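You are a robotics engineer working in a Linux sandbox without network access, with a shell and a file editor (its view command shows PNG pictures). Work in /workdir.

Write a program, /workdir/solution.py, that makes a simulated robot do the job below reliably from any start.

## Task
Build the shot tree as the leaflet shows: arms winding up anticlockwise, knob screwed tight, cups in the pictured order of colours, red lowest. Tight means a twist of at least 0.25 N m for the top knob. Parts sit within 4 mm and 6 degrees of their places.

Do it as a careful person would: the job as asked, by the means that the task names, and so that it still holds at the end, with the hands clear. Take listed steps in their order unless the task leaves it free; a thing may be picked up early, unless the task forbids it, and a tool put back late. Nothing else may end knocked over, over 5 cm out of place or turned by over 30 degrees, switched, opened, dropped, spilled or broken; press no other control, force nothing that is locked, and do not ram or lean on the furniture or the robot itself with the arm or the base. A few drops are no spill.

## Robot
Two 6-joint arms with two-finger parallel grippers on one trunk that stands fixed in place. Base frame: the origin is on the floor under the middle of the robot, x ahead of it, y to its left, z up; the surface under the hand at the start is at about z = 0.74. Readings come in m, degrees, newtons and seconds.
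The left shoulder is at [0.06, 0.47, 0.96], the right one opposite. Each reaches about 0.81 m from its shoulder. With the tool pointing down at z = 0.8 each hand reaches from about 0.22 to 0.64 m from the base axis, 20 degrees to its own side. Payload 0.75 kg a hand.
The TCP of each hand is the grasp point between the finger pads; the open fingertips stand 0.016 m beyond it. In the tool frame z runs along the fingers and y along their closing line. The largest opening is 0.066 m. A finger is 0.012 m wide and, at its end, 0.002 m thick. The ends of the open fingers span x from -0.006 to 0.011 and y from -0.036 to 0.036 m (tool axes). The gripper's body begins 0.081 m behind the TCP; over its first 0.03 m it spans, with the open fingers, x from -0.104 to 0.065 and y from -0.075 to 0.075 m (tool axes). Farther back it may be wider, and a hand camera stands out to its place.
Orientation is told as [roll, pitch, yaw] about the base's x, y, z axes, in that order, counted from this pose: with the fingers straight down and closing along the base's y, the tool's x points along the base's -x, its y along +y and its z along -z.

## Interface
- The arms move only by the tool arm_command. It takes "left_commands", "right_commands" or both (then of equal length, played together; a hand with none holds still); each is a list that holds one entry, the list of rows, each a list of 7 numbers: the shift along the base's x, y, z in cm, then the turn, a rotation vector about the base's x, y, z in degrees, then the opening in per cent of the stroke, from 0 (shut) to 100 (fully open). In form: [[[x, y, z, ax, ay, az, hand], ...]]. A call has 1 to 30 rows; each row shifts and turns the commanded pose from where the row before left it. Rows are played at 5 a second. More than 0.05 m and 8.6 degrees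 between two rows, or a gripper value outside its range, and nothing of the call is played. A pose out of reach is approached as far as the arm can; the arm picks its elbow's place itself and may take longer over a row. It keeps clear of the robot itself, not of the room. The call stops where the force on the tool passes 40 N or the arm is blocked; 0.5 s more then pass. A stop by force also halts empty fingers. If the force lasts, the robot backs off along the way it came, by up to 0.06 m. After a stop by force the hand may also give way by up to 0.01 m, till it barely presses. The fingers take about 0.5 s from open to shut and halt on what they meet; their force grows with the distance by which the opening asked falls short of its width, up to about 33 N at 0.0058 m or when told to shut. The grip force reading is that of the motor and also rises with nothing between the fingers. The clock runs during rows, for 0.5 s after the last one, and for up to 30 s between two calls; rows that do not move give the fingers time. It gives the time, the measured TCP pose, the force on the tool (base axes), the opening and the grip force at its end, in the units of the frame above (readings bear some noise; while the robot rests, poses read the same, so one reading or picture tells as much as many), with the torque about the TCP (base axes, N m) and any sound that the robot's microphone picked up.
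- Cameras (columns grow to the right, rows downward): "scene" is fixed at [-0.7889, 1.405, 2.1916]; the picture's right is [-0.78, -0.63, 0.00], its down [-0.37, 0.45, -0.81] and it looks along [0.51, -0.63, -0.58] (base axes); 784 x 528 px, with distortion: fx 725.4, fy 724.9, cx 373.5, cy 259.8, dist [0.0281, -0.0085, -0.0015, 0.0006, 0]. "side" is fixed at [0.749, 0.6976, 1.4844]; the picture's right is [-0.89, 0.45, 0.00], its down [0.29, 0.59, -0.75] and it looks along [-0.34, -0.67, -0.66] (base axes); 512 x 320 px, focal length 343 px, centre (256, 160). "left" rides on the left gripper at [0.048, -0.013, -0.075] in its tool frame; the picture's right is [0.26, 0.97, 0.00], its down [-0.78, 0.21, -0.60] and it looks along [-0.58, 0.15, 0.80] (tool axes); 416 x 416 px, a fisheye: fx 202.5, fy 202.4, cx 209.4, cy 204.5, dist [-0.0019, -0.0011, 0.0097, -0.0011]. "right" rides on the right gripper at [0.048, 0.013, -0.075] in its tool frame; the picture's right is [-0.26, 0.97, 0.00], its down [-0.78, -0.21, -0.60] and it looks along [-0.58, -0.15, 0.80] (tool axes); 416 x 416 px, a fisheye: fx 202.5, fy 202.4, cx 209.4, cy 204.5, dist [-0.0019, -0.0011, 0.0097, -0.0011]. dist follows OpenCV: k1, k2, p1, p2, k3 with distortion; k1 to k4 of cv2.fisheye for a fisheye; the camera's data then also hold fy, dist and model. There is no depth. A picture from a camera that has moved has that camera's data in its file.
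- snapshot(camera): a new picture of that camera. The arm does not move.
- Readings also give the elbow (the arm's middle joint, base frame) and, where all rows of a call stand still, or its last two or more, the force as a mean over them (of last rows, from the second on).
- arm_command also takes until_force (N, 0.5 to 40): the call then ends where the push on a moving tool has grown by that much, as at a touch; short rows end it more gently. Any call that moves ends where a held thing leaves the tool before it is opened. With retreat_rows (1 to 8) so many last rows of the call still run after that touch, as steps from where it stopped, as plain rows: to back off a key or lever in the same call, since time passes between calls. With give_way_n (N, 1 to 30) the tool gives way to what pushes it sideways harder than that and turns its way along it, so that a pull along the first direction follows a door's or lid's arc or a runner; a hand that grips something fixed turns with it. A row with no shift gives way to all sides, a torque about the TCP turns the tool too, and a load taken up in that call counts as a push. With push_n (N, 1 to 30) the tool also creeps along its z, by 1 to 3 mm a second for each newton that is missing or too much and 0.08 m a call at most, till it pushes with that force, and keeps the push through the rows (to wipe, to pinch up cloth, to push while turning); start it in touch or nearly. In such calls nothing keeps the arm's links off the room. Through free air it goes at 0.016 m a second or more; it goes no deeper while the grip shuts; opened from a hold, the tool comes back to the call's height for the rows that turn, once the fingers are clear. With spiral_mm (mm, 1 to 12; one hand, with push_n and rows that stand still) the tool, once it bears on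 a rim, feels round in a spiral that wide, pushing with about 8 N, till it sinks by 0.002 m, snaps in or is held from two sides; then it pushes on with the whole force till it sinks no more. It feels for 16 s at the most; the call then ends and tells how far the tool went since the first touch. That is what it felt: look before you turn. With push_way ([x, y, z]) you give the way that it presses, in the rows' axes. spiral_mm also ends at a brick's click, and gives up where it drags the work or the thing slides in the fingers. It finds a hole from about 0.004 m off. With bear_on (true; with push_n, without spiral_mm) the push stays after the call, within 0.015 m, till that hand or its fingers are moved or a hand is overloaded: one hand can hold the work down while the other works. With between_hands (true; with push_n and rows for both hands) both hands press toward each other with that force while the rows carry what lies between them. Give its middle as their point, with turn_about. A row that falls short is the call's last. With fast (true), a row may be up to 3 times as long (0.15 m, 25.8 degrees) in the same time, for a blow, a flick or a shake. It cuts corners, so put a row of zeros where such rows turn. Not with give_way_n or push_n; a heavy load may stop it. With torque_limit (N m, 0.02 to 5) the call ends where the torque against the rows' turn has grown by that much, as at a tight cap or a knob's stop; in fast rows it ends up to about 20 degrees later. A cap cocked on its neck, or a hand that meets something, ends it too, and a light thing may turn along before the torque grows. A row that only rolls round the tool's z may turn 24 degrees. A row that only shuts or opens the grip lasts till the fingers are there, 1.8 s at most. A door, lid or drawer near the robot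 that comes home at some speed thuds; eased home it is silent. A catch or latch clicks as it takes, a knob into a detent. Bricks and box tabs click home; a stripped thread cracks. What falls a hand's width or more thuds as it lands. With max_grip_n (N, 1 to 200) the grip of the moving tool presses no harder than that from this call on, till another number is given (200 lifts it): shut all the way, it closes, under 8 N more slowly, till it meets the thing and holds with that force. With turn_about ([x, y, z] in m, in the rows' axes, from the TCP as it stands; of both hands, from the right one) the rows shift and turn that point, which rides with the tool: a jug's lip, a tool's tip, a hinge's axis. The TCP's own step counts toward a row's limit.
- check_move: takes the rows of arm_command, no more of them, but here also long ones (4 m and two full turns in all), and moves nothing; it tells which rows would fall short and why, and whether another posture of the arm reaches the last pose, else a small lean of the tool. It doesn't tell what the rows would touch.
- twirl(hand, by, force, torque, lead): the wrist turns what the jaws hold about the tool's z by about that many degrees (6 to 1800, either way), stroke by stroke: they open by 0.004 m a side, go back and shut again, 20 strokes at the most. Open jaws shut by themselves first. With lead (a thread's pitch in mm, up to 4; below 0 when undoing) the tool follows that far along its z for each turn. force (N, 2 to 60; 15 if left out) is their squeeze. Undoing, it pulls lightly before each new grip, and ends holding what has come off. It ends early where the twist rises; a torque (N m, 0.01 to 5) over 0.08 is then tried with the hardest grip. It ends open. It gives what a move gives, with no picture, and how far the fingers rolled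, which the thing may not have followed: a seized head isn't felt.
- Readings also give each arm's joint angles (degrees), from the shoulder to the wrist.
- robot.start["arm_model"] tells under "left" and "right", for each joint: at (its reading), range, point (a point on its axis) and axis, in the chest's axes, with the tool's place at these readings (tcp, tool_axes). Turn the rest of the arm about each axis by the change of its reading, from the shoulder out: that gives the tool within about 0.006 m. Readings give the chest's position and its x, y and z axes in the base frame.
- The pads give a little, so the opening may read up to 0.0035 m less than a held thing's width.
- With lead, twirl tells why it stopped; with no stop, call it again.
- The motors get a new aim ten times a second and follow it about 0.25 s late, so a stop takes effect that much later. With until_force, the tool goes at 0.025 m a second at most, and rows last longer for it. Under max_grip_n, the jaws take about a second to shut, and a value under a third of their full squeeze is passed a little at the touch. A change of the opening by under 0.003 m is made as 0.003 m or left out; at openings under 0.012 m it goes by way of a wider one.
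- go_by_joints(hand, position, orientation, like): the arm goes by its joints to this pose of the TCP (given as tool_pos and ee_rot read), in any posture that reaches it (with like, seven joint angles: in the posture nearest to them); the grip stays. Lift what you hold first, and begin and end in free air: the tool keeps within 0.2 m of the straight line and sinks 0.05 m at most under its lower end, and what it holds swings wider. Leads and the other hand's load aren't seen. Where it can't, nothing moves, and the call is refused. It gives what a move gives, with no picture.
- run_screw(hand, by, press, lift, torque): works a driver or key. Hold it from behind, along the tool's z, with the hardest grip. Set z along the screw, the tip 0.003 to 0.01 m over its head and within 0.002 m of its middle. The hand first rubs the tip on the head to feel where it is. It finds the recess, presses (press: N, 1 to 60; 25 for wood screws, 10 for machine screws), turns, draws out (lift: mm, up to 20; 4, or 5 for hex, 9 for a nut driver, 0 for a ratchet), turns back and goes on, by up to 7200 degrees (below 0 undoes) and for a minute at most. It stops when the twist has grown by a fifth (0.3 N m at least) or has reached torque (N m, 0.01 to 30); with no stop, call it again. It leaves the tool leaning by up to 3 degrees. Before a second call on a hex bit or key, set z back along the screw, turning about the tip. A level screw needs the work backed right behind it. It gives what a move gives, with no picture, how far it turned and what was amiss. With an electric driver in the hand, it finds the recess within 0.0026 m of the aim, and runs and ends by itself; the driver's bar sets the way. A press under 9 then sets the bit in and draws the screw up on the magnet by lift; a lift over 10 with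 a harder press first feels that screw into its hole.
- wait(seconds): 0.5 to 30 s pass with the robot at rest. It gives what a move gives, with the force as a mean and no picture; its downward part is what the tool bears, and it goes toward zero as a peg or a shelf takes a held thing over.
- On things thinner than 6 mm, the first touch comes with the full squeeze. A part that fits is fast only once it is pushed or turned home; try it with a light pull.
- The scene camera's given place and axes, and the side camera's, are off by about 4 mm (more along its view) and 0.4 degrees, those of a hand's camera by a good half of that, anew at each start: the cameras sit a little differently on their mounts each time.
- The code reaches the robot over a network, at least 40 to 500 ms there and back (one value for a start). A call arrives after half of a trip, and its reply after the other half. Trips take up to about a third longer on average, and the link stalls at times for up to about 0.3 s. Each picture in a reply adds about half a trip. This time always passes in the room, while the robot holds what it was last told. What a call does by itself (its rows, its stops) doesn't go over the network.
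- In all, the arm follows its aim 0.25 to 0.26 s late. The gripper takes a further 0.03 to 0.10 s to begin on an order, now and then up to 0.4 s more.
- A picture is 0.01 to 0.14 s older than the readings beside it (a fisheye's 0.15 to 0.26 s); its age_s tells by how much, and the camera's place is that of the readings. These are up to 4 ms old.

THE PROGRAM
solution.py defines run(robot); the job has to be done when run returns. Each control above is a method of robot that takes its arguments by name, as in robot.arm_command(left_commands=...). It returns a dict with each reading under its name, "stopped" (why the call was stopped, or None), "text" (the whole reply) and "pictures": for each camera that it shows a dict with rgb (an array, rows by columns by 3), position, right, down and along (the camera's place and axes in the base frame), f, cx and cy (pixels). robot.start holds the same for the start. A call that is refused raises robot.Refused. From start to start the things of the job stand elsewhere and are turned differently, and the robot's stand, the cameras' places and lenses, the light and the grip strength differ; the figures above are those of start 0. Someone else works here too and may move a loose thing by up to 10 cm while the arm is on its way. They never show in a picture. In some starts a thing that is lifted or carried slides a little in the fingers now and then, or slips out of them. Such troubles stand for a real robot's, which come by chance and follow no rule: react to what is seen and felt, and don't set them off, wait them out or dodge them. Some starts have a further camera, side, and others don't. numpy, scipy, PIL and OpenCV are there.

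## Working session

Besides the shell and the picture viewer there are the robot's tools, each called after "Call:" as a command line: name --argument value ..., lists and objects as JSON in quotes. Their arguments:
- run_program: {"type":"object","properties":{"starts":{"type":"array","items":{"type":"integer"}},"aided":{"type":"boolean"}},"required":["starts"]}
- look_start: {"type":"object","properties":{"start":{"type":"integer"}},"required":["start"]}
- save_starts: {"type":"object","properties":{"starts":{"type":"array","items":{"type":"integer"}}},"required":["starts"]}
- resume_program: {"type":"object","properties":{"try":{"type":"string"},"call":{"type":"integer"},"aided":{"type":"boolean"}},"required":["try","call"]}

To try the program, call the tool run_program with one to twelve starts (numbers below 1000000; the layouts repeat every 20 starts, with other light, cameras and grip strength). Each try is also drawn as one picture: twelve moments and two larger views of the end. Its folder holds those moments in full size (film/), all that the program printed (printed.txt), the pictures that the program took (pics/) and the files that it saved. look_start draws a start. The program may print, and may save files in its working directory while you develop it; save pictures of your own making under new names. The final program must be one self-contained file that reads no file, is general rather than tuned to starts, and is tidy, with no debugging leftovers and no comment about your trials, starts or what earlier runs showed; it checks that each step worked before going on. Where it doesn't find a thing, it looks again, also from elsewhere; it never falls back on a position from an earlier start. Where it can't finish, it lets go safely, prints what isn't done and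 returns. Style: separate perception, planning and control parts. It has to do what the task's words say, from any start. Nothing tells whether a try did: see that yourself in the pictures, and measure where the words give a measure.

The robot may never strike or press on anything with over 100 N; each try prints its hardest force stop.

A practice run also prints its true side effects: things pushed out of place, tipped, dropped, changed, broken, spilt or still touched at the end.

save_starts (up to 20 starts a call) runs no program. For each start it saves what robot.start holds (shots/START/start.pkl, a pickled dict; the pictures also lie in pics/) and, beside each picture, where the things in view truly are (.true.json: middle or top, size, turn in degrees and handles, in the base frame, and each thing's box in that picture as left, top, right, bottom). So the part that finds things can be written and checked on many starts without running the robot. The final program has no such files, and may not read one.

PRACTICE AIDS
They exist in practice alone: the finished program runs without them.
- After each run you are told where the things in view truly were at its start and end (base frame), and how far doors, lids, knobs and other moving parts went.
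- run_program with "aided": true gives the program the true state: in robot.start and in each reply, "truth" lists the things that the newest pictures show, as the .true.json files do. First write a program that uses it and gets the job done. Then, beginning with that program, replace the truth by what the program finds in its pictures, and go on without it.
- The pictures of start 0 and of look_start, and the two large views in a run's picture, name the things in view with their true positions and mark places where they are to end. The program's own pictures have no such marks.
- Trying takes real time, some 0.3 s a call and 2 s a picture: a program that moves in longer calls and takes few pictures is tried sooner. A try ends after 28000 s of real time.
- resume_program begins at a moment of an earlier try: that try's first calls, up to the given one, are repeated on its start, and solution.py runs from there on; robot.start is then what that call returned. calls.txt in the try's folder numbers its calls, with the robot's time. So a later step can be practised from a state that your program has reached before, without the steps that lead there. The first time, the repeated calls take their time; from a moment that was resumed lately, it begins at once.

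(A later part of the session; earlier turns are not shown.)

```bash
cd /workdir; sed -n 381,720p src/b_perception.py
```

```text
    def move(self, side, q):
        """The arm has come to new joint readings: what is known of its slack fades with the way gone."""
        way = np.abs(q - self.posture[side]).max()
        kept, slot = np.exp(-way / (70 * DEG)) * (0.98 if way > 0.05 * DEG else 1), self.slot(side, SLACK)
        self.posture[side] = q
        self.calibration[side][SLACK] *= kept
        self.doubt[slot] *= kept
        self.doubt[:, slot] *= kept
        self.doubt[slot, slot] += (1 - kept ** 2) * CALIBRATION_DOUBT[SLACK]

    def tool_change(self, side):
        """How the tool's pose, as a twist in the base frame, depends on the filter's state."""
        J, q = np.zeros((6, len(self.doubt))), self.posture[side]
        tools = forward(side, self.true_joints(side, q) + 1e-6 * np.eye(7, 6))[2]
        D = tools[:6] @ invert(tools[6])
        by_joint = np.c_[D[:, :3, 3], D[:, 2, 1], D[:, 0, 2], D[:, 1, 0]].T / 1e-6
        J[:, self.slot(side, OFFSETS)], J[:, self.slot(side, FLEX)] = by_joint, by_joint * gravity_levers(side, q)
        J[:, self.slot(side, STAND)], J[:, self.slot(side, SLACK)] = np.eye(6), adjoint(tools[6])
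        return J

    def body_change(self, body):
        if body.holder is None:
            J = np.zeros((6, len(self.doubt)))
        else:
            J = self.tool_change(body.holder) if body.holder in SIDES else self.body_change(body.holder)
        J[:, body.slot] += adjoint(self.pose(body))
        return J

    def correct(self, J, fit, noise):
        """Takes in a fit of the twist J @ state, which is itself off by a covariance noise."""
        spill = self.doubt @ J.T
        gain = spill @ np.linalg.inv(np.eye(6) + fit.information @ (J @ spill + noise))
        step = gain @ fit.evidence
        self.doubt -= gain @ fit.information @ spill.T
        self.doubt = (self.doubt + self.doubt.T) / 2
        for side in SIDES:
            self.calibration[side] += step[self.slot(side, 0).start:][:30].reshape(5, 6)
        for body in self.bodies:
            body.local = body.local @ from_twist(step[body.slot])

    def visible_edges(self, view, body):
        """The edges of a part that a view should show, and their share of its outline."""
        camera, T = view.camera, self.pose(body)
        eye = (invert(T) @ camera)[:3, 3]
        distance = np.linalg.norm(eye - body.shape.centre)
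        edges = edges_of(body.shape, eye, 3 / view.focal[0])
        points = moved(T, edges.points)
        shown = sample(view.clear, view.project(moved(invert(camera), points))) > 0.99
        shown[shown] = ~self.drums([body]).hide(points[shown], camera[:3, 3], 0.005 * distance)
        return Edges(*(field[shown] for field in edges)), shown[edges.outer].mean()

    def measure(self, view, body, edges, extra=0.0):
        """Fits a part whose pose is in doubt by an extra covariance; gives the arguments for correct."""
        camera, T = view.camera, self.pose(body)
        J = self.body_change(body) - self.tool_change(view.side)
        J[:, self.slot(view.side, MOUNT)] -= adjoint(camera)
        J = adjoint(invert(T)) @ J
        noise = spread(0.1 + 0.7 * np.linalg.norm(T[:3, 3] - camera[:3, 3]), 0.05 if body.shape is TREE else 0.2)
        doubt = J @ self.doubt @ J.T + noise + extra
        if body.shape is not ARM and edges.outer.all():
            noise[5, 5] = 1.0  # a round outline tells nothing of the turn
        return J, fit_pose(view, invert(camera) @ T, edges, view.likeness(body.colour), doubt), noise

    def observe(self, view):
        """Corrects the map by a view. Gives the parts that are plainly not where the map has them."""
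        self.move(view.side, view.q)
        view.camera = self.camera(view.side)
        eye = view.camera[:3, 3]
        missing = []
        for body in sorted(self.bodies, key=lambda b: self.observing_order(b, eye)):
            body.seen = body.missed = False
            if body.astray() or body.hanging or np.linalg.norm(self.pose(body)[:3, 3] - eye) > 0.65:
                continue
            edges, share = self.visible_edges(view, body)
            if edges.outer.sum() < 12 or share < 0.15:
                continue
            J, fit, noise = self.measure(view, body, edges)
            if (fit.quality < 0.6 or fit.surprise > 30) and share > 0.4:
                extra = self.shove(body)
                retry = self.measure(view, body, edges, extra)[1]
                if retry.quality > 0.6 and (retry.quality > fit.quality + 0.15 or fit.surprise > 30):
                    self.loosen(body, extra)
                    fit = retry
            trace("fit", view, body, edges, share, fit)
            body.seen = fit.quality > 0.45 and fit.surprise < 40
            body.missed = not body.seen
            if body.seen:
                self.correct(J, fit, noise)
                view.camera = self.camera(view.side)
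            elif share > 0.5 and self.filled(view, body) < 0.5:
                missing.append(body)
        return missing

    def observing_order(self, body, eye):
        """Parts whose places are sure come first, as they pin down the camera for the others."""
        unsure = np.sqrt(np.trace(self.doubt[body.slot, body.slot][:3, :3]))
        return 50 * unsure + abs(np.linalg.norm(self.pose(body)[:3, 3] - eye) - 0.25)

    def shove(self, body):
        """Covariance of how a part may have been pushed or may have slid unnoticed."""
        if body.holder in SIDES:
            return spread(4, 6)
        if body.holder is not None:
            return spread(0, (0, 0, 3)) if body.shape is ARM else spread(2, (3, 3, 0))
        return spread((6, 6, 0.1), (0.1, 0.1, 5)) if tilt_of(body.local) < 0.1 else spread(5, 5)

    def filled(self, view, body):
        """How far the picture has a part's colour where the map has the part."""
        camera, points = view.camera, moved(self.pose(body), balls_of(body.shape)[:, :3])
        pixels = view.project(moved(invert(camera), points))
        shown = (sample(view.clear, pixels) > 0.99) & ~self.drums([body]).hide(points, camera[:3, 3], 0.002)
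        return sample(view.likeness(body.colour), pixels)[shown].mean() if shown.any() else 1.0


# ======================================================================================================
# Perception: finding the parts
# ======================================================================================================

GRID_STEP = 0.003
GRID = np.stack(np.meshgrid(*(np.arange(*span, GRID_STEP) for span in WORK_AREA.T), indexing="ij"), 2)
PLAIN_COLOURS = ["red", "green", "teal", "blue", "purple", "pink"]
ON_TABLE = spread((4, 4, 0.1), (0.1, 0.1, 4))
ASKEW_IN_DISH = IN_DISH @ pose(rot(2, np.arange(8) * FACET)) @ pose(rot(1, 42 * DEG), (-0.008, 0, 0.011))


def cup_blob(view, colour):
    """Pixel and rough place of the patch that looks most like the cup of that colour, or None."""
    _, labels, stats, middles = cv2.connectedComponentsWithStats((view.likeness(colour) > 0.5).astype(np.uint8))
    eye = view.read[:3, 3]
    places = on_level(eye, view.rays(middles) @ view.read[:3, :3].T, CUP.centre[2])
    areas = stats[:, 4] * (np.linalg.norm(places - eye, axis=1) / view.focal[0]) ** 2
    shown = np.bincount(labels.ravel(), view.clear.ravel()) / stats[:, 4]
    good = (areas > 0.001) & (areas < 0.006) & (shown > 0.9) & in_work_area(places, 0.08)
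    good &= stats[:, 4] > 0.5 * stats[:, 2] * stats[:, 3]
    k = np.argmax(good * stats[:, 4])
    return (middles[k], places[k]) if good.any() else None


def calibrate_roughly(world, views):
    """Finds the joint offsets that make all views agree on where the plainly coloured cups stand."""
    blobs = [(n, c, *blob) for n, view in enumerate(views) for c, colour in enumerate(PLAIN_COLOURS)
             if (blob := cup_blob(view, colour))]
    guess = np.array([np.median([place[:2] for _, k, _, place in blobs if k == c] or [(0.5, 0)], 0)
                      for c in range(len(PLAIN_COLOURS))])

    def misses(x, tolerance):
        for side, offsets in zip(SIDES, x[:12].reshape(2, 6)):
            world.calibration[side][OFFSETS] = 3 * DEG * offsets
        to_camera = [invert(world.camera(view.side, view.q)) for view in views]
        cups = np.c_[guess + 0.1 * x[12:].reshape(-1, 2), np.full(len(guess), CUP.centre[2])]
        off = np.array([views[n].project(moved(to_camera[n], cups[[c]]))[0] - pixel for n, c, pixel, _ in blobs])
        return np.r_[x, (off / 3 / np.sqrt(1 + (off ** 2).sum(1, keepdims=True) / tolerance ** 2)).ravel()]

    if len(blobs) < 12:
        raise Trouble("too few cups in sight")
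    x = np.zeros(12 + guess.size)
    for tolerance in (60, 20, 8):
        result = least_squares(misses, x, args=(tolerance,), xtol=1e-3, ftol=1e-3)
        x = result.x
    trace("rough", len(blobs), np.percentile(np.abs(3 * misses(x, 1000)[len(x):]), (50, 90, 100)))
    misses(x, 8)
    for view in views:
        view.camera = world.camera(view.side, view.q)
    slots = np.r_[tuple(world.slot(side, OFFSETS) for side in SIDES)]
    world.doubt[np.ix_(slots, slots)] = 2 * (3 * DEG) ** 2 * np.linalg.inv(result.jac.T @ result.jac)[:12, :12]


def overhead(world, views, colour, height):
    """A map of how much a level shows a colour in the views, leaving out what known parts cover."""
    points = np.dstack([GRID, np.full(GRID.shape[:2], height)])
    total, weight = np.zeros((2,) + GRID.shape[:2], np.float32)
    for view in views:
        camera = view.camera
        free = view.clear.copy()
        for body in world.bodies:
            if not body.astray():
                for piece in itertools.chain(*body.shape.layers):
                    view.paint(free, moved(invert(camera) @ world.pose(body), piece), 0)
        pixels = view.project(moved(invert(camera), points))
        steep = ramp(unit(camera[:3, 3] - points)[..., 2], 0.3, 0.8)
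        seen = steep * sample(cv2.erode(free, np.ones((3, 3), np.uint8)), pixels)
        total += seen * sample(view.likeness(colour), pixels)
        weight += seen
    return total / (weight + 0.03 * len(views))


def stencil(shape, T):
    """A filter that answers to the part's outline from above in a pose T."""
    half = int((np.abs(moved(T, np.vstack(shape.layers[0]))[:, :2]).max() + 0.016) / GRID_STEP)
    inside = np.zeros((2 * half + 1,) * 2, np.uint8)
    for piece, value in [(piece, 1) for piece in shape.layers[0]] + [(mouth, 0) for mouth in shape.hole]:
        cells = 16 * (moved(T, piece)[:, 1::-1] / GRID_STEP + half)
        cv2.fillConvexPoly(inside, cv2.convexHull(cells.astype(np.int32)), value, shift=4)
    gap = cv2.distanceTransform(1 - inside, cv2.DIST_L2, 3)
    around = (gap > 1.5) & (gap < 5)
    return (inside / inside.sum() - around / around.sum()).astype(np.float32)


def likely_poses(world, views, body, rest, count=1, near=None):
    """The best few (score, pose) for a part that lies on the table as it does in the pose rest."""
    shape = body.shape
    centre = moved(rest, shape.centre[None])[0]
    evidence = overhead(world, views, body.colour, centre[2])
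    is_round = shape is not ARM and abs(rest[2, 2]) > 0.99
    turned = pose(rot(2, np.arange(1 if is_round else 60) * 6 * DEG)) @ flat_pose(*-centre[:2]) @ rest
    scores = np.array([cv2.filter2D(evidence, -1, stencil(shape, T), borderType=cv2.BORDER_REPLICATE) for T in turned])
    best, which = scores.max(0), scores.argmax(0)
    if near is not None:
        best -= 0.3 * ramp(np.linalg.norm(GRID - near[:2], axis=2), 0.12, 0.4)
    found = []
    for _ in range(count):
        cell = np.unravel_index(best.argmax(), best.shape)
        found.append((best[cell], flat_pose(*GRID[cell]) @ turned[which[cell]]))
        best[np.linalg.norm(GRID - GRID[cell], axis=2) < 0.045] = -1
    return found


def post_yaw(views, tree):
    """The tree's turn, up to a facet, at which the post's creases lie on the sharpest edges; None if unclear."""
    yaws = yaw_of(tree.local) + np.arange(-22.5, 22.5, 1.0) * DEG
    scores = np.zeros(len(yaws))
    for view in views:
        for k, yaw in enumerate(yaws):
            T = invert(view.camera) @ flat_pose(*tree.local[:2, 3], yaw)
            edges = edges_of(TREE, invert(T)[:3, 3], 1 / view.focal[0])
            if not edges.outer.all():
                pixels, normals, _ = project_edges(view, T, edges)
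                products = np.c_[normals[:, 0] ** 2, normals.prod(1), normals[:, 1] ** 2]
                slope = np.sqrt(np.maximum((sample(view.slopes, pixels) * products).sum(1), 0))
                weight = sample(view.clear, pixels) * (edges.points[:, 2] > 0.14)
                scores[k] += (weight * np.minimum(slope, 0.05)).sum() / (weight.sum() + 100)
    trace("yaw", scores)
    return yaws[scores.argmax()] if scores.max() - np.median(scores) > 0.007 * np.sqrt(len(views)) else None


def find_parts(world, views):
    """Puts the tree, the cups, the arms and the knob on the map; those it does not find count as lost."""
    for shape, colour, count in ([(TREE, "dark", 1)] + [(CUP, colour, 1) for colour in PLAIN_COLOURS]
                                 + [(ARM, "gold", 8), (CUP, "orange", 1), (CUP, "yellow", 1), (KNOB, "dark", 1)]):
        bodies = [world.add(shape, colour) for _ in range(count)]
        for body in bodies:
            body.lost = True
        for body, (score, T) in zip(bodies, likely_poses(world, views, bodies[0], np.eye(4), count)):
            trace("found", body.name, score, T)
            if score > 0.25:
                world.put(body, T, ON_TABLE)


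def find_tree(world, views):
    """Looks for the tree after it was moved; its arms tell how it is turned. Tells whether it is found."""
    tree = world.bodies[0]
    score, T = likely_poses(world, views, tree, np.eye(4), 1, tree.local[:3, 3])[0]
    turns = np.arange(-180, 180, 2) * DEG
    poses = T @ pose(rot(2, yaw_of(tree.local) + turns))
    match = -0.1 * np.abs(turns)
    for (_, arm), view in itertools.product(world.placed([b for b in world.bodies if b.holder is not tree]), views):
        points = moved(invert(view.camera) @ poses @ invert(tree.local) @ arm, balls_of(ARM)[:, :3])
        match += sample(view.likeness("gold"), view.project(points)).mean(1)
    trace("tree again", score, T[:2, 3] * 1000, turns[match.argmax()] / DEG, match.max(), np.median(match))
    if score > 0.2:
        world.put(tree, poses[match.argmax()], ON_TABLE)
    return not tree.lost


def resting_poses(shape):
    """The ways in which a part can lie on the table, upright first."""
    turns = {"arm": [rot(1, 184 * DEG), rot(0, 90 * DEG) @ rot(2, 3 * DEG), rot(0, -90 * DEG) @ rot(2, -3 * DEG)],
             "cup": [rot(1, 84.4 * DEG), rot(1, np.pi)], "knob": [rot(1, 110 * DEG), rot(1, np.pi)]}
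    return [resting(shape, R) for R in [np.eye(3)] + turns[shape.name]]


def refit(world, views, body, T, doubt, holder=None):
    """Tries a pose for a part on some views. Gives the mean quality of the fits and the fitted pose."""
    qualities, body.holder, body.local = [], holder, T
    for view in views:
        edges, share = world.visible_edges(view, body)
        if share > 0.25 and edges.outer.sum() >= 12:
            fit = fit_pose(view, invert(view.camera) @ world.pose(body), edges, view.likeness(body.colour), doubt)
            qualities.append(fit.quality * (fit.surprise < 40))
            body.local = body.local @ from_twist(fit.twist)
            doubt = np.linalg.inv(np.linalg.inv(doubt) + fit.information) + spread(1, 1)
    return np.mean(qualities or 0), body.local


def find_in_hand(world, view, body):
    """Looks for a held part that has swung round between the fingertips."""
    local = body.local
    fits = [refit(world, [view], body, T @ local, spread(4, 7), view.side) for T in swung(np.arange(-96, 97, 12) * DEG)]
    quality, T = max(fits, key=lambda fit: fit[0])
    trace("in hand", [round(float(fit[0]), 2) for fit in fits])
    body.local, body.seen = local, quality > 0.6
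    if body.seen:
        world.put(body, T, spread(2, 2), view.side)


def reversed_arm(T):
    """The pose of an arm with its ring and its dish the other way round."""
    middle = moved(T, np.array([[ARM_LENGTH / 2 + 0.002, 0, 0]]))[0]
    return flat_pose(*middle[:2], np.pi) @ flat_pose(*-middle[:2]) @ T


def guesses(world, views, body):
    """Poses worth trying for a part that is not where it was, each with a covariance and a holder."""
    found = [(body.local, world.shove(body) + spread(1, 1), body.holder)]
    if body.shape is CUP and body.holder is not None:
        found += [(T, spread(3, 7), body.holder) for T in ASKEW_IN_DISH]
    for rest in resting_poses(body.shape):
        for score, T in likely_poses(world, views, body, rest, 2, world.pose(body)[:3, 3]):
            for T in [] if score < 0.15 else [T, reversed_arm(T)] if body.shape is ARM else [T]:
                level = adjoint(pose(T[:3, :3].T, body.shape.centre))
                found.append((T, level @ spread((7, 7, 1), (1.5, 1.5, 9)) @ level.T, None))
                found.append((raised(T, 0.011), level @ spread(7, 8) @ level.T, None))  # on top of something
    return found


def find_again(world, views, body):
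    """Looks for a lost part in some views, in any way that it can lie. Gives the quality of the fit if it is found."""
    holder, local, tries = body.holder, body.local, []
    for T, doubt, on in guesses(world, views, body):
        quality, T = refit(world, views, body, T, doubt, on)
        if quality > 0.4:
            quality, T = refit(world, views[::-1], body, T, doubt / 6, on)
            filled = np.mean([world.filled(view, body) for view in views])
            tries.append((quality + 0.3 * filled - 0.04 * body.awry() + 0.1 * (on is not None), quality, T, on))
    score, quality, T, on = max(tries, key=lambda t: t[0], default=(0, 0, None, None))
    trace("again", body, sorted(tries, key=lambda t: -t[0])[:3])
    body.holder, body.local = holder, local
    if score < 0.85:
        return 0.0
    world.put(body, T, spread(3, 4), on)
    if on is None and not body.awry():
        world.put(body, flat_pose(*T[:2, 3], yaw_of(T)), ON_TABLE)
    return quality
```

```bash
cd /workdir; cat src/c_planning.py
```

```text
# ======================================================================================================
# Planning
# ======================================================================================================

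LIFT, CUP_LIFT, KNOB_LIFT = 0.055, 0.035, 0.027  # straight ways up from the table, a dish and the stud
CLOSE_MARGIN, TRAVEL_MARGIN = 0.003, 0.025
SIDE_ROOM = 0.635  # how far to either side the arms go, unless parts lie farther out
EASY = 3.5  # the highest cost of a move that is made without looking for a way round
PARK = np.array([0, -30, 110, 0, 90, 0]) * DEG
# Postures of the right arm that see the whole table from above and tell all joint offsets apart.
SURVEY = DEG * np.array([
    (11, 43, 36, 54, 102, 143), (2, 36, 52, 57, 116, 25), (-15, -18, 129, 60, 74, -3), (15, 7, 81, 12, 93, -145),
    (72, 40, 45, -48, 76, -162), (51, -13, 129, -92, 33, -117), (58, 32, 54, -36, 92, -65),
    (56, 36, 49, -54, 117, -27)])

Grasp = np.dtype([("tool", float, (4, 4)), ("width", float), ("cost", float)])  # tool in the part's frame
# Poses of which a part is to reach one, the straight way down to it, and the turns that it is given there.
Goal = namedtuple("Goal", "poses lift turns", defaults=(LIFT, (0,)))
Move = namedtuple("Move", "cost side grasp pose")
NO_MOVE = Move(np.inf, None, None, None)


def mirrored(side, q):
    """A posture of the right arm, for either arm."""
    return q * (1 if side == "right" else np.array([-1, 1, 1, -1, 1, -1]))


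def grasps_at(point, width, azimuths, tilts, best_tilt, cost_below=None, cost_on_top=None):
    """Grasps round a point, angles in degrees, with the camera below and on top if given a cost for it."""
    cameras = [(on_top, cost) for on_top, cost in enumerate((cost_below, cost_on_top)) if cost is not None]
    return np.array([(pinching(np.array(point), leaning(azimuth * DEG, tilt * DEG, on_top)), width,
                      cost + ((tilt - best_tilt) / 25) ** 2)
                     for azimuth in azimuths for tilt in tilts for on_top, cost in cameras], Grasp)


def opening_for(width):
    return np.minimum(width + 0.017, STROKE)


ALL_ROUND = range(0, 360, 15)
RING_FLATS = (0, 45, -45, 135, -135, 180)
ROUND_DISH = [azimuth for azimuth in ALL_ROUND if abs(wrap(azimuth, 180)) <= 60]
THREADING_GRASPS = grasps_at((0, 0, 0.011), 2 * RING_FLAT, RING_FLATS, range(10, 45, 4), 28, cost_on_top=0)
TILTS = (5, 15, 25, 33, 40, 47, 54, 60)
GRASPS = {
    "arm": np.r_[grasps_at((0, 0, 0.011), 2 * RING_FLAT, RING_FLATS, TILTS, 20, 0, 0.3),
                 grasps_at((0, 0, 0.0165), 2 * RING_FLAT, (90, -90), TILTS, 20, 1.2, 1.5),
                 grasps_at((ARM_LENGTH, 0, 0.0095), 2 * DISH_RADIUS, ROUND_DISH, TILTS, 20, 0.7, 1)],
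    "cup": grasps_at((0, 0, 0.038), 0.043, ALL_ROUND, range(0, 61, 10), 25, 0, 1.5),
    "knob": grasps_at((0, 0, 0.009), 2 * KNOB_RADIUS, ALL_ROUND, TILTS, 15, 0, 1.5)}
SCREWING_GRASPS = grasps_at((0, 0, 0.009), 2 * KNOB_RADIUS, ALL_ROUND, range(8, 41, 4), 15, 0)
STRAIGHTENING_GRASPS = grasps_at((ARM_LENGTH, 0, 0.008), 2 * DISH_RADIUS,
                                 [a for a in ROUND_DISH if abs(wrap(a, 180)) <= 45], TILTS, 20, 0, 0.5)
# Orientations of a hand that sets a part down, and the tilts up to which a part that is let go of falls upright.
ATTITUDES = np.array([rot(0, roll * DEG) @ leaning(0, tilt * DEG, on_top)
                      for roll in (0, 38, -38) for tilt in range(0, 61, 15) for on_top in (False, True)])
RIGHTS_ITSELF = {"arm": 61 * DEG, "cup": 16 * DEG, "knob": 35 * DEG}
NOT_RIGHTED = 25  # the cost of leaving a part lying


def pinches(point, width, azimuths, R=np.eye(3)):
    """Grasps from all directions about some closing lines, which R turns out of the level."""
    grasps = grasps_at(R.T @ point, width, azimuths, range(0, 360, 15), 0, 0, 0)
    grasps["tool"], grasps["cost"] = pose(R) @ grasps["tool"], 0
    return grasps


ON_ITS_SIDE = rot(0, np.pi / 2)
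ANY_GRASPS = {
    "arm": np.r_[pinches((0, 0, 0.0105), 2 * RING_FLAT, (0, 45, -45)),
                 pinches((ARM_LENGTH, 0, 0.007), 2 * DISH_RADIUS, (0, 30, -30, 60, -60)),
                 pinches((0.047, 0, 0.004), 0.008, (0,), ON_ITS_SIDE),
                 pinches((0, 0.013, 0.0105), RING_HEIGHT, (0,), ON_ITS_SIDE),
                 pinches((0, -0.013, 0.0105), RING_HEIGHT, (0,), ON_ITS_SIDE)],
    "cup": pinches((0, 0, 0.038), 0.043, range(0, 180, 15)),
    "knob": pinches((0, 0, 0.007), 2 * KNOB_RADIUS, range(0, 180, 15))}


def awkwardness(tools):
    """A cost for hands that lean far or close along a sloping line."""
    return ((np.pi - tilt_of(tools)) / (50 * DEG)) ** 2 + (tools[..., 2, 1] / 0.22) ** 2


def grasps_for(shape, T):
    """Of all grasps, those that a hand coming straight down can take on a part that lies in the pose T."""
    grasps, part = ANY_GRASPS[shape.name].copy(), Drums([(shape, T)])
    grasps["cost"] = awkwardness(T @ grasps["tool"])

    def fits(grasp):
        hand, tools = hand_balls(opening_for(grasp["width"])), raised(T @ grasp["tool"], np.linspace(0, LIFT, 8))
        return tilt_of(tools[0]) > 105 * DEG and (part.distance(moved(tools, hand[:, :3])) > hand[:, 3]).all()

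    return grasps[[grasp["cost"] < 9 and fits(grasp) for grasp in grasps]]


def ways_to_rest(shape, grasp):
    """Poses in which a hand with that grasp can leave a part on the table, and their costs."""
    rests = resting(shape, np.r_[np.eye(3)[None], ATTITUDES @ grasp["tool"][:3, :3].T])
    tools, hand = rests @ grasp["tool"], hand_balls(opening_for(grasp["width"]))
    centres = moved(rests, shape.centre[None])[:, 0, 2]
    free = (moved(tools, hand[:, :3])[..., 2] - hand[:, 3] > 0.003).all(1) & (tilt_of(tools) > 115 * DEG)
    free &= moved(tools, PINCH[None])[:, 0, 2] > centres - 0.01  # else the part would fall onto the hand
    tilts = tilt_of(rests)
    costs = 0.25 * awkwardness(tools) + 60 * centres + 2 * tilts + NOT_RIGHTED * (tilts > RIGHTS_ITSELF[shape.name])
    return rests[free], costs[free]


def all_round(T):
    """The pose turned about its own upright axis in even steps."""
    return T @ pose(rot(2, np.array(ALL_ROUND) * DEG))


def clockwise(angle):
    return 0, -angle / 2, -angle


def strain(q):
    """A cost for postures near the joints' limits or near a singular one."""
    room = np.minimum(q - JOINT_MIN, JOINT_MAX - q) / DEG
    return (ramp(room, np.array([8, 8, 20, 15, 20, 8]), 0) ** 2).sum(-1) * 1.5


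class Extent:
    """The part of the table that the parts were found on. The leaflet leans back somewhere beyond it."""

    def __init__(self):
        self.y = np.linspace(-0.7, 0.7, 71)
        self.far, self.near = np.full(len(self.y), 0.62), 0.3
        self.right, self.left = -0.4, 0.4

    def include(self, body):
        balls = balls_of(body.shape)
        x, y, _ = moved(body.local, balls[:, :3]).T
        aside = np.maximum(np.abs(self.y[:, None] - y) - 0.1, 0)
        self.far = np.maximum(self.far, (x + balls[:, 3] + 0.035 - aside).max(1))
        self.near = min(self.near, (x - balls[:, 3]).min())
        self.right, self.left = min(self.right, (y - balls[:, 3]).min()), max(self.left, (y + balls[:, 3]).max())

    def inside(self, points):
        """How far points lie inside the part of the table that is fit for putting things down."""
        x, y = points[..., 0], points[..., 1]
        return np.minimum.reduce([x - self.near, 0.63 - x, y - self.right, self.left - y])

    def off_walls(self, y):
        """Distance to walls that may stand close beside the arms or the outermost parts."""
        return np.minimum(y - min(self.right - 0.08, -SIDE_ROOM), max(self.left + 0.08, SIDE_ROOM) - y)


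class Room:
    """What one robot arm has to keep clear of, as the map has it now."""

    def __init__(self, planner, side, drums):
        self.world, self.extent, self.shunned = planner.world, planner.extent, planner.shunned[side]
        self.side, self.drums = side, drums

    def gaps(self, q, opening, load=None):
        """Least gaps to all else and to the table for postures q[n, 6]; load: balls in the tool's frame."""
        elbow, wrist, as_read = forward(self.side, q)
        hand = hand_balls(opening)
        balls = hand if load is None else np.vstack([hand, load])
        points = np.concatenate([moved(self.world.tool(self.side, q), balls[:, :3]),
                                 np.stack([elbow, (elbow + wrist) / 2], 1)], 1)
        radii = np.r_[balls[:, 3], 0.04, 0.04]
        x, y, z = np.moveaxis(points, 2, 0)
        leaflet = np.interp(y, self.extent.y, self.extent.far) + 0.5 * z - x
        parked_arm = np.maximum(0.36 + SIDES[self.side] * y, x - 0.42)
        gaps = np.minimum.reduce([self.drums.distance(points), leaflet, parked_arm, self.extent.off_walls(y)]) - radii
        trunk = (moved(as_read, balls[:, :3])[..., ::2] - TRUNK_EDGE).max(2) - balls[:, 3]
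        return np.minimum(gaps.min(1), trunk.min(1)), (z - radii).min(1)

    def clearance(self, q, opening, load=None):
        return np.minimum(*self.gaps(q, opening, load))

    def rate(self, tools, opening, lift=LIFT):
        """Costs of coming straight down to tool poses[n]; infinite where the hand cannot."""
        q = self.world.readings(self.side, raised(tools, np.linspace(0, lift, 4)[:, None]))
        good = within_limits(q).all(0) & (np.abs(np.diff(q, axis=0)).max((0, 2)) < 20 * DEG)
        gap = np.where(good, np.inf, 0)
        for level in q:
            left = np.flatnonzero(gap > CLOSE_MARGIN)
            for some in np.array_split(left, len(left) // 300 + 1):
                to_things, to_table = self.gaps(level[some], opening)
                gap[some] = np.minimum.reduce([gap[some], to_things, np.where(to_table > 0.002, np.inf, 0)])
        costs = strain(q).max(0) + 3 * ramp(gap, 0.016, CLOSE_MARGIN) ** 2
        for T in self.shunned:
            near = np.linalg.norm(tools[:, :3, 3] - T[:3, 3], axis=1) < 0.09
            costs += 1.5 * near * ((tools[:, :3, :3] * T[:3, :3]).sum((1, 2)) > 1 + 2 * np.cos(20 * DEG))
        return np.where(gap > CLOSE_MARGIN, costs, np.inf)

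    def rate_grasps(self, grasps, goal):
        """Costs [grasp, pose] of holding a part at each of a goal's poses."""
        costs = np.zeros((len(grasps), len(goal.poses)))
        for width, turn in itertools.product(np.unique(grasps["width"]), goal.turns):
            alike = grasps["width"] == width
            tools = (goal.poses @ flat_pose(0, 0, turn) @ grasps["tool"][alike, None]).reshape(-1, 4, 4)
            _, distinct, back = np.unique(tools.round(4).reshape(-1, 16) + 0.0, True, True, axis=0)
            rated = self.rate(tools[distinct], opening_for(width), goal.lift)
            costs[alike] = np.maximum(costs[alike], rated[back].reshape(-1, len(goal.poses)))
        return costs

    def route(self, start, goal, opening, load=None):
        """Waypoints of a free way in joint space; a narrower one if there is no other."""
        for margin, count in ((TRAVEL_MARGIN, 120), (0.017, 400)):
            waypoints = self.search(start, goal, opening, load, margin, count)
            if waypoints is not None:
                return waypoints
        raise Trouble(f"no free way for the {self.side} arm")

    def search(self, start, goal, opening, load, margin, count):
        """Searches a roadmap of so many scattered postures, whose edges are checked only when wanted."""
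        ends = np.array([start, goal])
        tools = self.world.tool(self.side, ends)
        over = self.world.readings(self.side, raised(tools, np.array([0.04, 0.09, 0.16, 0.25])[:, None]))
        back = self.world.readings(self.side, tools @ raised(np.eye(4), -np.array([0.06, 0.14])[:, None]))
        aside = self.world.readings(self.side, pose(p=circle(0.06, 0.01, corners=8)) @ tools[0])
        near = np.vstack([*over, *back, aside])
        random = np.random.default_rng(0)
        scattered = start + random.uniform(0, 1, (count, 1)) * (goal - start)
        scattered += random.normal((0, -15, 0, 0, 0, 0), (10, 15, 15, 15, 15, 15), (count, 6)) * DEG
        nodes = np.vstack([near, scattered, mirrored(self.side, np.vstack([SURVEY, PARK]))])
        nodes = nodes[within_limits(nodes)]
        end_gaps = np.minimum(self.clearance(ends, opening, load), margin) - 0.002

        def free(q):
            to_ends = np.linalg.norm(self.world.tool(self.side, q)[:, None, :3, 3] - tools[:, :3, 3], axis=2)
            return self.clearance(q, opening, load) > np.minimum((end_gaps + 0.15 * to_ends).min(1), margin)

        nodes = np.vstack([ends, nodes[free(nodes)]])
        steps = np.abs(nodes[:, None] - nodes) * (1, 1, 0.8, 0.5, 0.5, 0.35)
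        lengths, checked = np.linalg.norm(steps, axis=2) + 0.15, set()
        for _ in range(3 * count):
            distances, previous = dijkstra(lengths, indices=1, return_predecessors=True)
            if np.isinf(distances[0]):
                break
            path = [0]
            while path[-1] != 1:
                path.append(previous[path[-1]])
            for i, j in sorted(set(zip(path, path[1:])) - checked):
                if not free(np.linspace(nodes[i], nodes[j], int(steps[i, j].sum() / (1.2 * DEG)) + 3)).all():
                    lengths[i, j] = lengths[j, i] = np.inf
                    break
                checked.add((i, j))
            else:
                return nodes[path[1:]]
        return None


class Planner:
    """Chooses hands, grasps, places to put things down and places to look from."""

    def __init__(self, world):
        self.world, self.extent = world, Extent()
        self.shunned = {side: [] for side in SIDES}  # tool poses at which something went wrong

    def room(self, side, without=(), extra=()):
        return Room(self, side, Drums([*self.world.placed(without), *extra]))

    def finished_tree(self):
        """The shapes and poses that the tree will be made of."""
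        T = self.world.bodies[0].local
        return [(TREE, T)] + [(shape, T @ seat(level) @ offset)
                              for level in range(8) for shape, offset in ((ARM, np.eye(4)), (CUP, IN_DISH))]

    def access(self, body, without=(), extra=()):
        """The easiest way to take hold of a part, were some others gone and some extra shapes there."""
        T, best = self.world.pose(body), NO_MOVE
        grasps = grasps_for(body.shape, T) if body.awry() else GRASPS[body.shape.name]
        for side in SIDES:
            costs = grasps["cost"] + self.room(side, [body, *without], extra).rate_grasps(grasps, Goal(T[None]))[:, 0]
            if costs.min(initial=np.inf) < best.cost:
                best = Move(costs.min(), side, grasps[costs.argmin()], T)
        return best

    def shut_in(self, body):
        """Whether the finished tree would leave the hands no easy way to a part."""
        return self.access(body, self.world.bodies, self.finished_tree()).cost > EASY

    def blockers(self, body):
        """The loose parts that keep the hands from a part."""
        loose = [other for other in self.world.loose() if other is not body]
        cost, side, grasp, T = self.access(body, loose)
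        if side is None or self.access(body).cost < cost + EASY:
            return []
        return [other for other in loose if Room(self, side, Drums([(other.shape, other.local)])).rate_grasps(
            grasp[None], Goal(T[None]))[0, 0] > cost + 0.5]

    def holds(self, body, side, grasps, goal=None):
        """The grasps that work at a goal, or where the part is, with that cost added, and the best pose of each."""
        goal = goal or Goal(self.world.pose(body)[None])
        costs = self.room(side, [body]).rate_grasps(grasps, goal)
        good = np.isfinite(costs.min(1))
        usable = grasps[good]
        usable["cost"] += costs.min(1)[good]
        return usable, goal.poses[costs.argmin(1)[good]]

    def direct(self, body, grasps, goal, fetch=True):
        """The best way for one hand to hold a part at a goal, and to fetch it from where it is."""
        best = NO_MOVE
        for side in SIDES:
            usable, poses = self.holds(body, side, self.holds(body, side, grasps)[0] if fetch else grasps, goal)
            if len(usable) and usable["cost"].min() < best.cost:
                k = usable["cost"].argmin()
                best = Move(usable["cost"][k], side, usable[k], poses[k])
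        return best

    def stroke(self, knob):
        """The best arc for a hand to turn the knob through at a time, and the hold for it."""
        T = self.world.pose(knob)
        holds = {arc: self.direct(knob, SCREWING_GRASPS, Goal(T[None], KNOB_LIFT, clockwise(arc)), False)
                 for arc in np.array([40, 60, 80, 100]) * DEG}
        return min(holds.items(), key=lambda item: item[1].cost + 250 * DEG / item[0])

    def free_spots(self, body, rest):
        """Poses on the table, grouped by place, at which a part stands clear of all else and of the tree's reach."""
        balls, drums = balls_of(body.shape), self.world.drums([body])
        tree = self.world.bodies[0]
        post, crown = tree.local[:2, 3], CROWN + (0.1 if tree.lost else 0.012)
        centred = flat_pose(*-moved(rest, body.shape.centre[None])[0, :2]) @ rest
        for x, y in itertools.product(np.arange(0.28, 0.6, 0.035), np.arange(-0.49, 0.5, 0.035)):
            poses = all_round(flat_pose(x, y)) @ centred
            points = moved(poses, balls[:, :3])
            gaps = np.minimum.reduce([drums.distance(points) - 0.02, self.extent.inside(points),
                                      np.linalg.norm(points[..., :2] - post, axis=2) - crown])
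            good = (gaps - balls[:, 3]).min(1) > 0
            if good.any():
                yield poses[good]

    def relay(self, body, grasps, goal):
        """The best first leg of taking a part to a goal by way of a stop on the table, or else of two stops."""
        all_grasps = GRASPS[body.shape.name]
        first = {side: self.holds(body, side, all_grasps)[0] for side in SIDES}
        second = {side: self.holds(body, side, grasps, goal)[0] for side in SIDES}
        leg = self.stopover(body, first, second)
        if leg.side is None:
            leg = self.stopover(body, first, {side: all_grasps for side in SIDES if len(second[side])})
            leg = leg._replace(cost=leg.cost + EASY)
        return leg if leg.side else self.rescue(body)

    def stopover(self, body, first, second, rest=np.eye(4)):
        """The best move with one of the first grasps to a spot at which one of the second can take the part."""
        first, second = ({side: g[np.argsort(g["cost"])[:most]] for side, g in legs.items() if len(g)}
                         for legs, most in ((first, 30), (second, 100)))
        if not first or not second:
            return NO_MOVE
        rooms = {side: self.room(side, [body], self.finished_tree()) for side in SIDES}
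        shoulders = np.array([SHOULDER[min(legs, key=lambda s: legs[s]["cost"][0])] for legs in (first, second)])
        spots = sorted(self.free_spots(body, rest), key=lambda poses: (np.linalg.norm(
            moved(poses[0], body.shape.centre[None]) - shoulders, axis=1) ** 4).sum())
        best, workable = NO_MOVE, 0
        for poses in spots:
            onward = np.min([(rooms[side].rate_grasps(g, Goal(poses)) + g["cost"][:, None]).min(0)
                             for side, g in second.items()], 0)
            poses, onward = poses[np.isfinite(onward)], onward[np.isfinite(onward)]
            for side, g in first.items() if len(poses) else ():
                costs = rooms[side].rate_grasps(g, Goal(poses)) + g["cost"][:, None] + onward
                k, n = np.unravel_index(costs.argmin(), costs.shape)
                workable += np.isfinite(costs[k, n])
                if costs[k, n] < best.cost:
                    best = Move(costs[k, n], side, g[k], poses[n])
            if workable >= 8:
                break
        return best

    def way_down(self, body, side, grasp, rest):
        """The move to the nearest free spot at which a hand can easily leave a part in the pose rest."""
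        here = self.world.pose(body)[:3, 3]
        for poses in sorted(self.free_spots(body, rest), key=lambda poses: np.linalg.norm(poses[0, :3, 3] - here)):
            usable, best = self.holds(body, side, grasp[None], Goal(poses))
            if len(usable) and usable["cost"][0] < grasp["cost"] + 1:
                return Move(usable["cost"][0], side, grasp, best[0])
        return NO_MOVE

    def rescue(self, body, first=None):
        """The best move, with any grasp or one of the first, that rights a part or lays it where that can be done."""
        shape = body.shape
        first = first or {side: self.holds(body, side, grasps_for(shape, self.world.pose(body)))[0] for side in SIDES}
        options = [(grasp["cost"] + cost, cost < NOT_RIGHTED, side, grasp, rest) for side in first
                   for grasp in first[side] for rest, cost in zip(*ways_to_rest(shape, grasp))]
        for cost, righted, side, grasp, rest in sorted(options, key=lambda option: option[0])[:6]:
            if righted:
                move = self.way_down(body, side, grasp, rest)
            else:
                onward = grasps_for(shape, rest)
                onward["cost"] += [ways_to_rest(shape, g)[1].min(initial=np.inf) for g in onward]
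                move = self.stopover(body, {side: grasp[None]}, {other: onward for other in SIDES}, rest)
            if move.side:
                return move._replace(cost=cost + EASY)
        return NO_MOVE

    def tree_turn(self, tree, cups):
        """Which facet of the post to give the lowest arm so that the cups are easiest to set."""
        def cost(T):
            placed, total = [(TREE, T)] + [(ARM, T @ seat(level)) for level in range(8)], 0
            for level, cup in enumerate(cups):
                goal = T @ seat(level) @ IN_DISH
                nearer = "left" if cup.local[1, 3] > 0 else "right"
                grasps = GRASPS["cup"][::2]
                costs = {side: Room(self, side, Drums(placed)).rate_grasps(grasps, Goal(goal[None]))[:, 0]
                         for side in SIDES}
                total += min((costs[side] + grasps["cost"]).min(initial=20) + (side != nearer) for side in SIDES)
                placed.append((CUP, goal))
            return total

        return min(np.arange(8) * FACET, key=lambda turn: cost(tree.local @ flat_pose(0, 0, turn)))

    def viewpoints(self, side, point, distance, steepness):
        """Free postures from which the camera sees a point about so, with their azimuths, the easiest first."""
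        azimuth, tilt, steeper, farther = np.array(list(itertools.product(
            np.array(ALL_ROUND) * DEG, np.array([0, 15, 30]) * DEG, np.array([0, -10, 10]) * DEG, (0, 0.15, 0.3)))).T
        R = leaning(azimuth, tilt + 45 * DEG - steepness - steeper, False)
        eyes = point - distance * (1 + farther[:, None]) * (rot(2, azimuth) @ rot(1, steepness + steeper))[..., 0]
        q = self.world.readings(side, pose(R, eyes - R @ self.world.mounts[side][:3, 3]))
        good = np.flatnonzero(within_limits(q))
        good = good[self.room(side).clearance(q[good], STROKE) > TRAVEL_MARGIN]
        hidden = self.world.drums().hide(eyes, point + 0.045 * UP, 0.008)
        good = good[np.argsort((strain(q) + 0.5 * tilt + 2 * np.abs(steeper) + 3 * farther + 1.5 * hidden)[good])]
        return q[good], azimuth[good]
```

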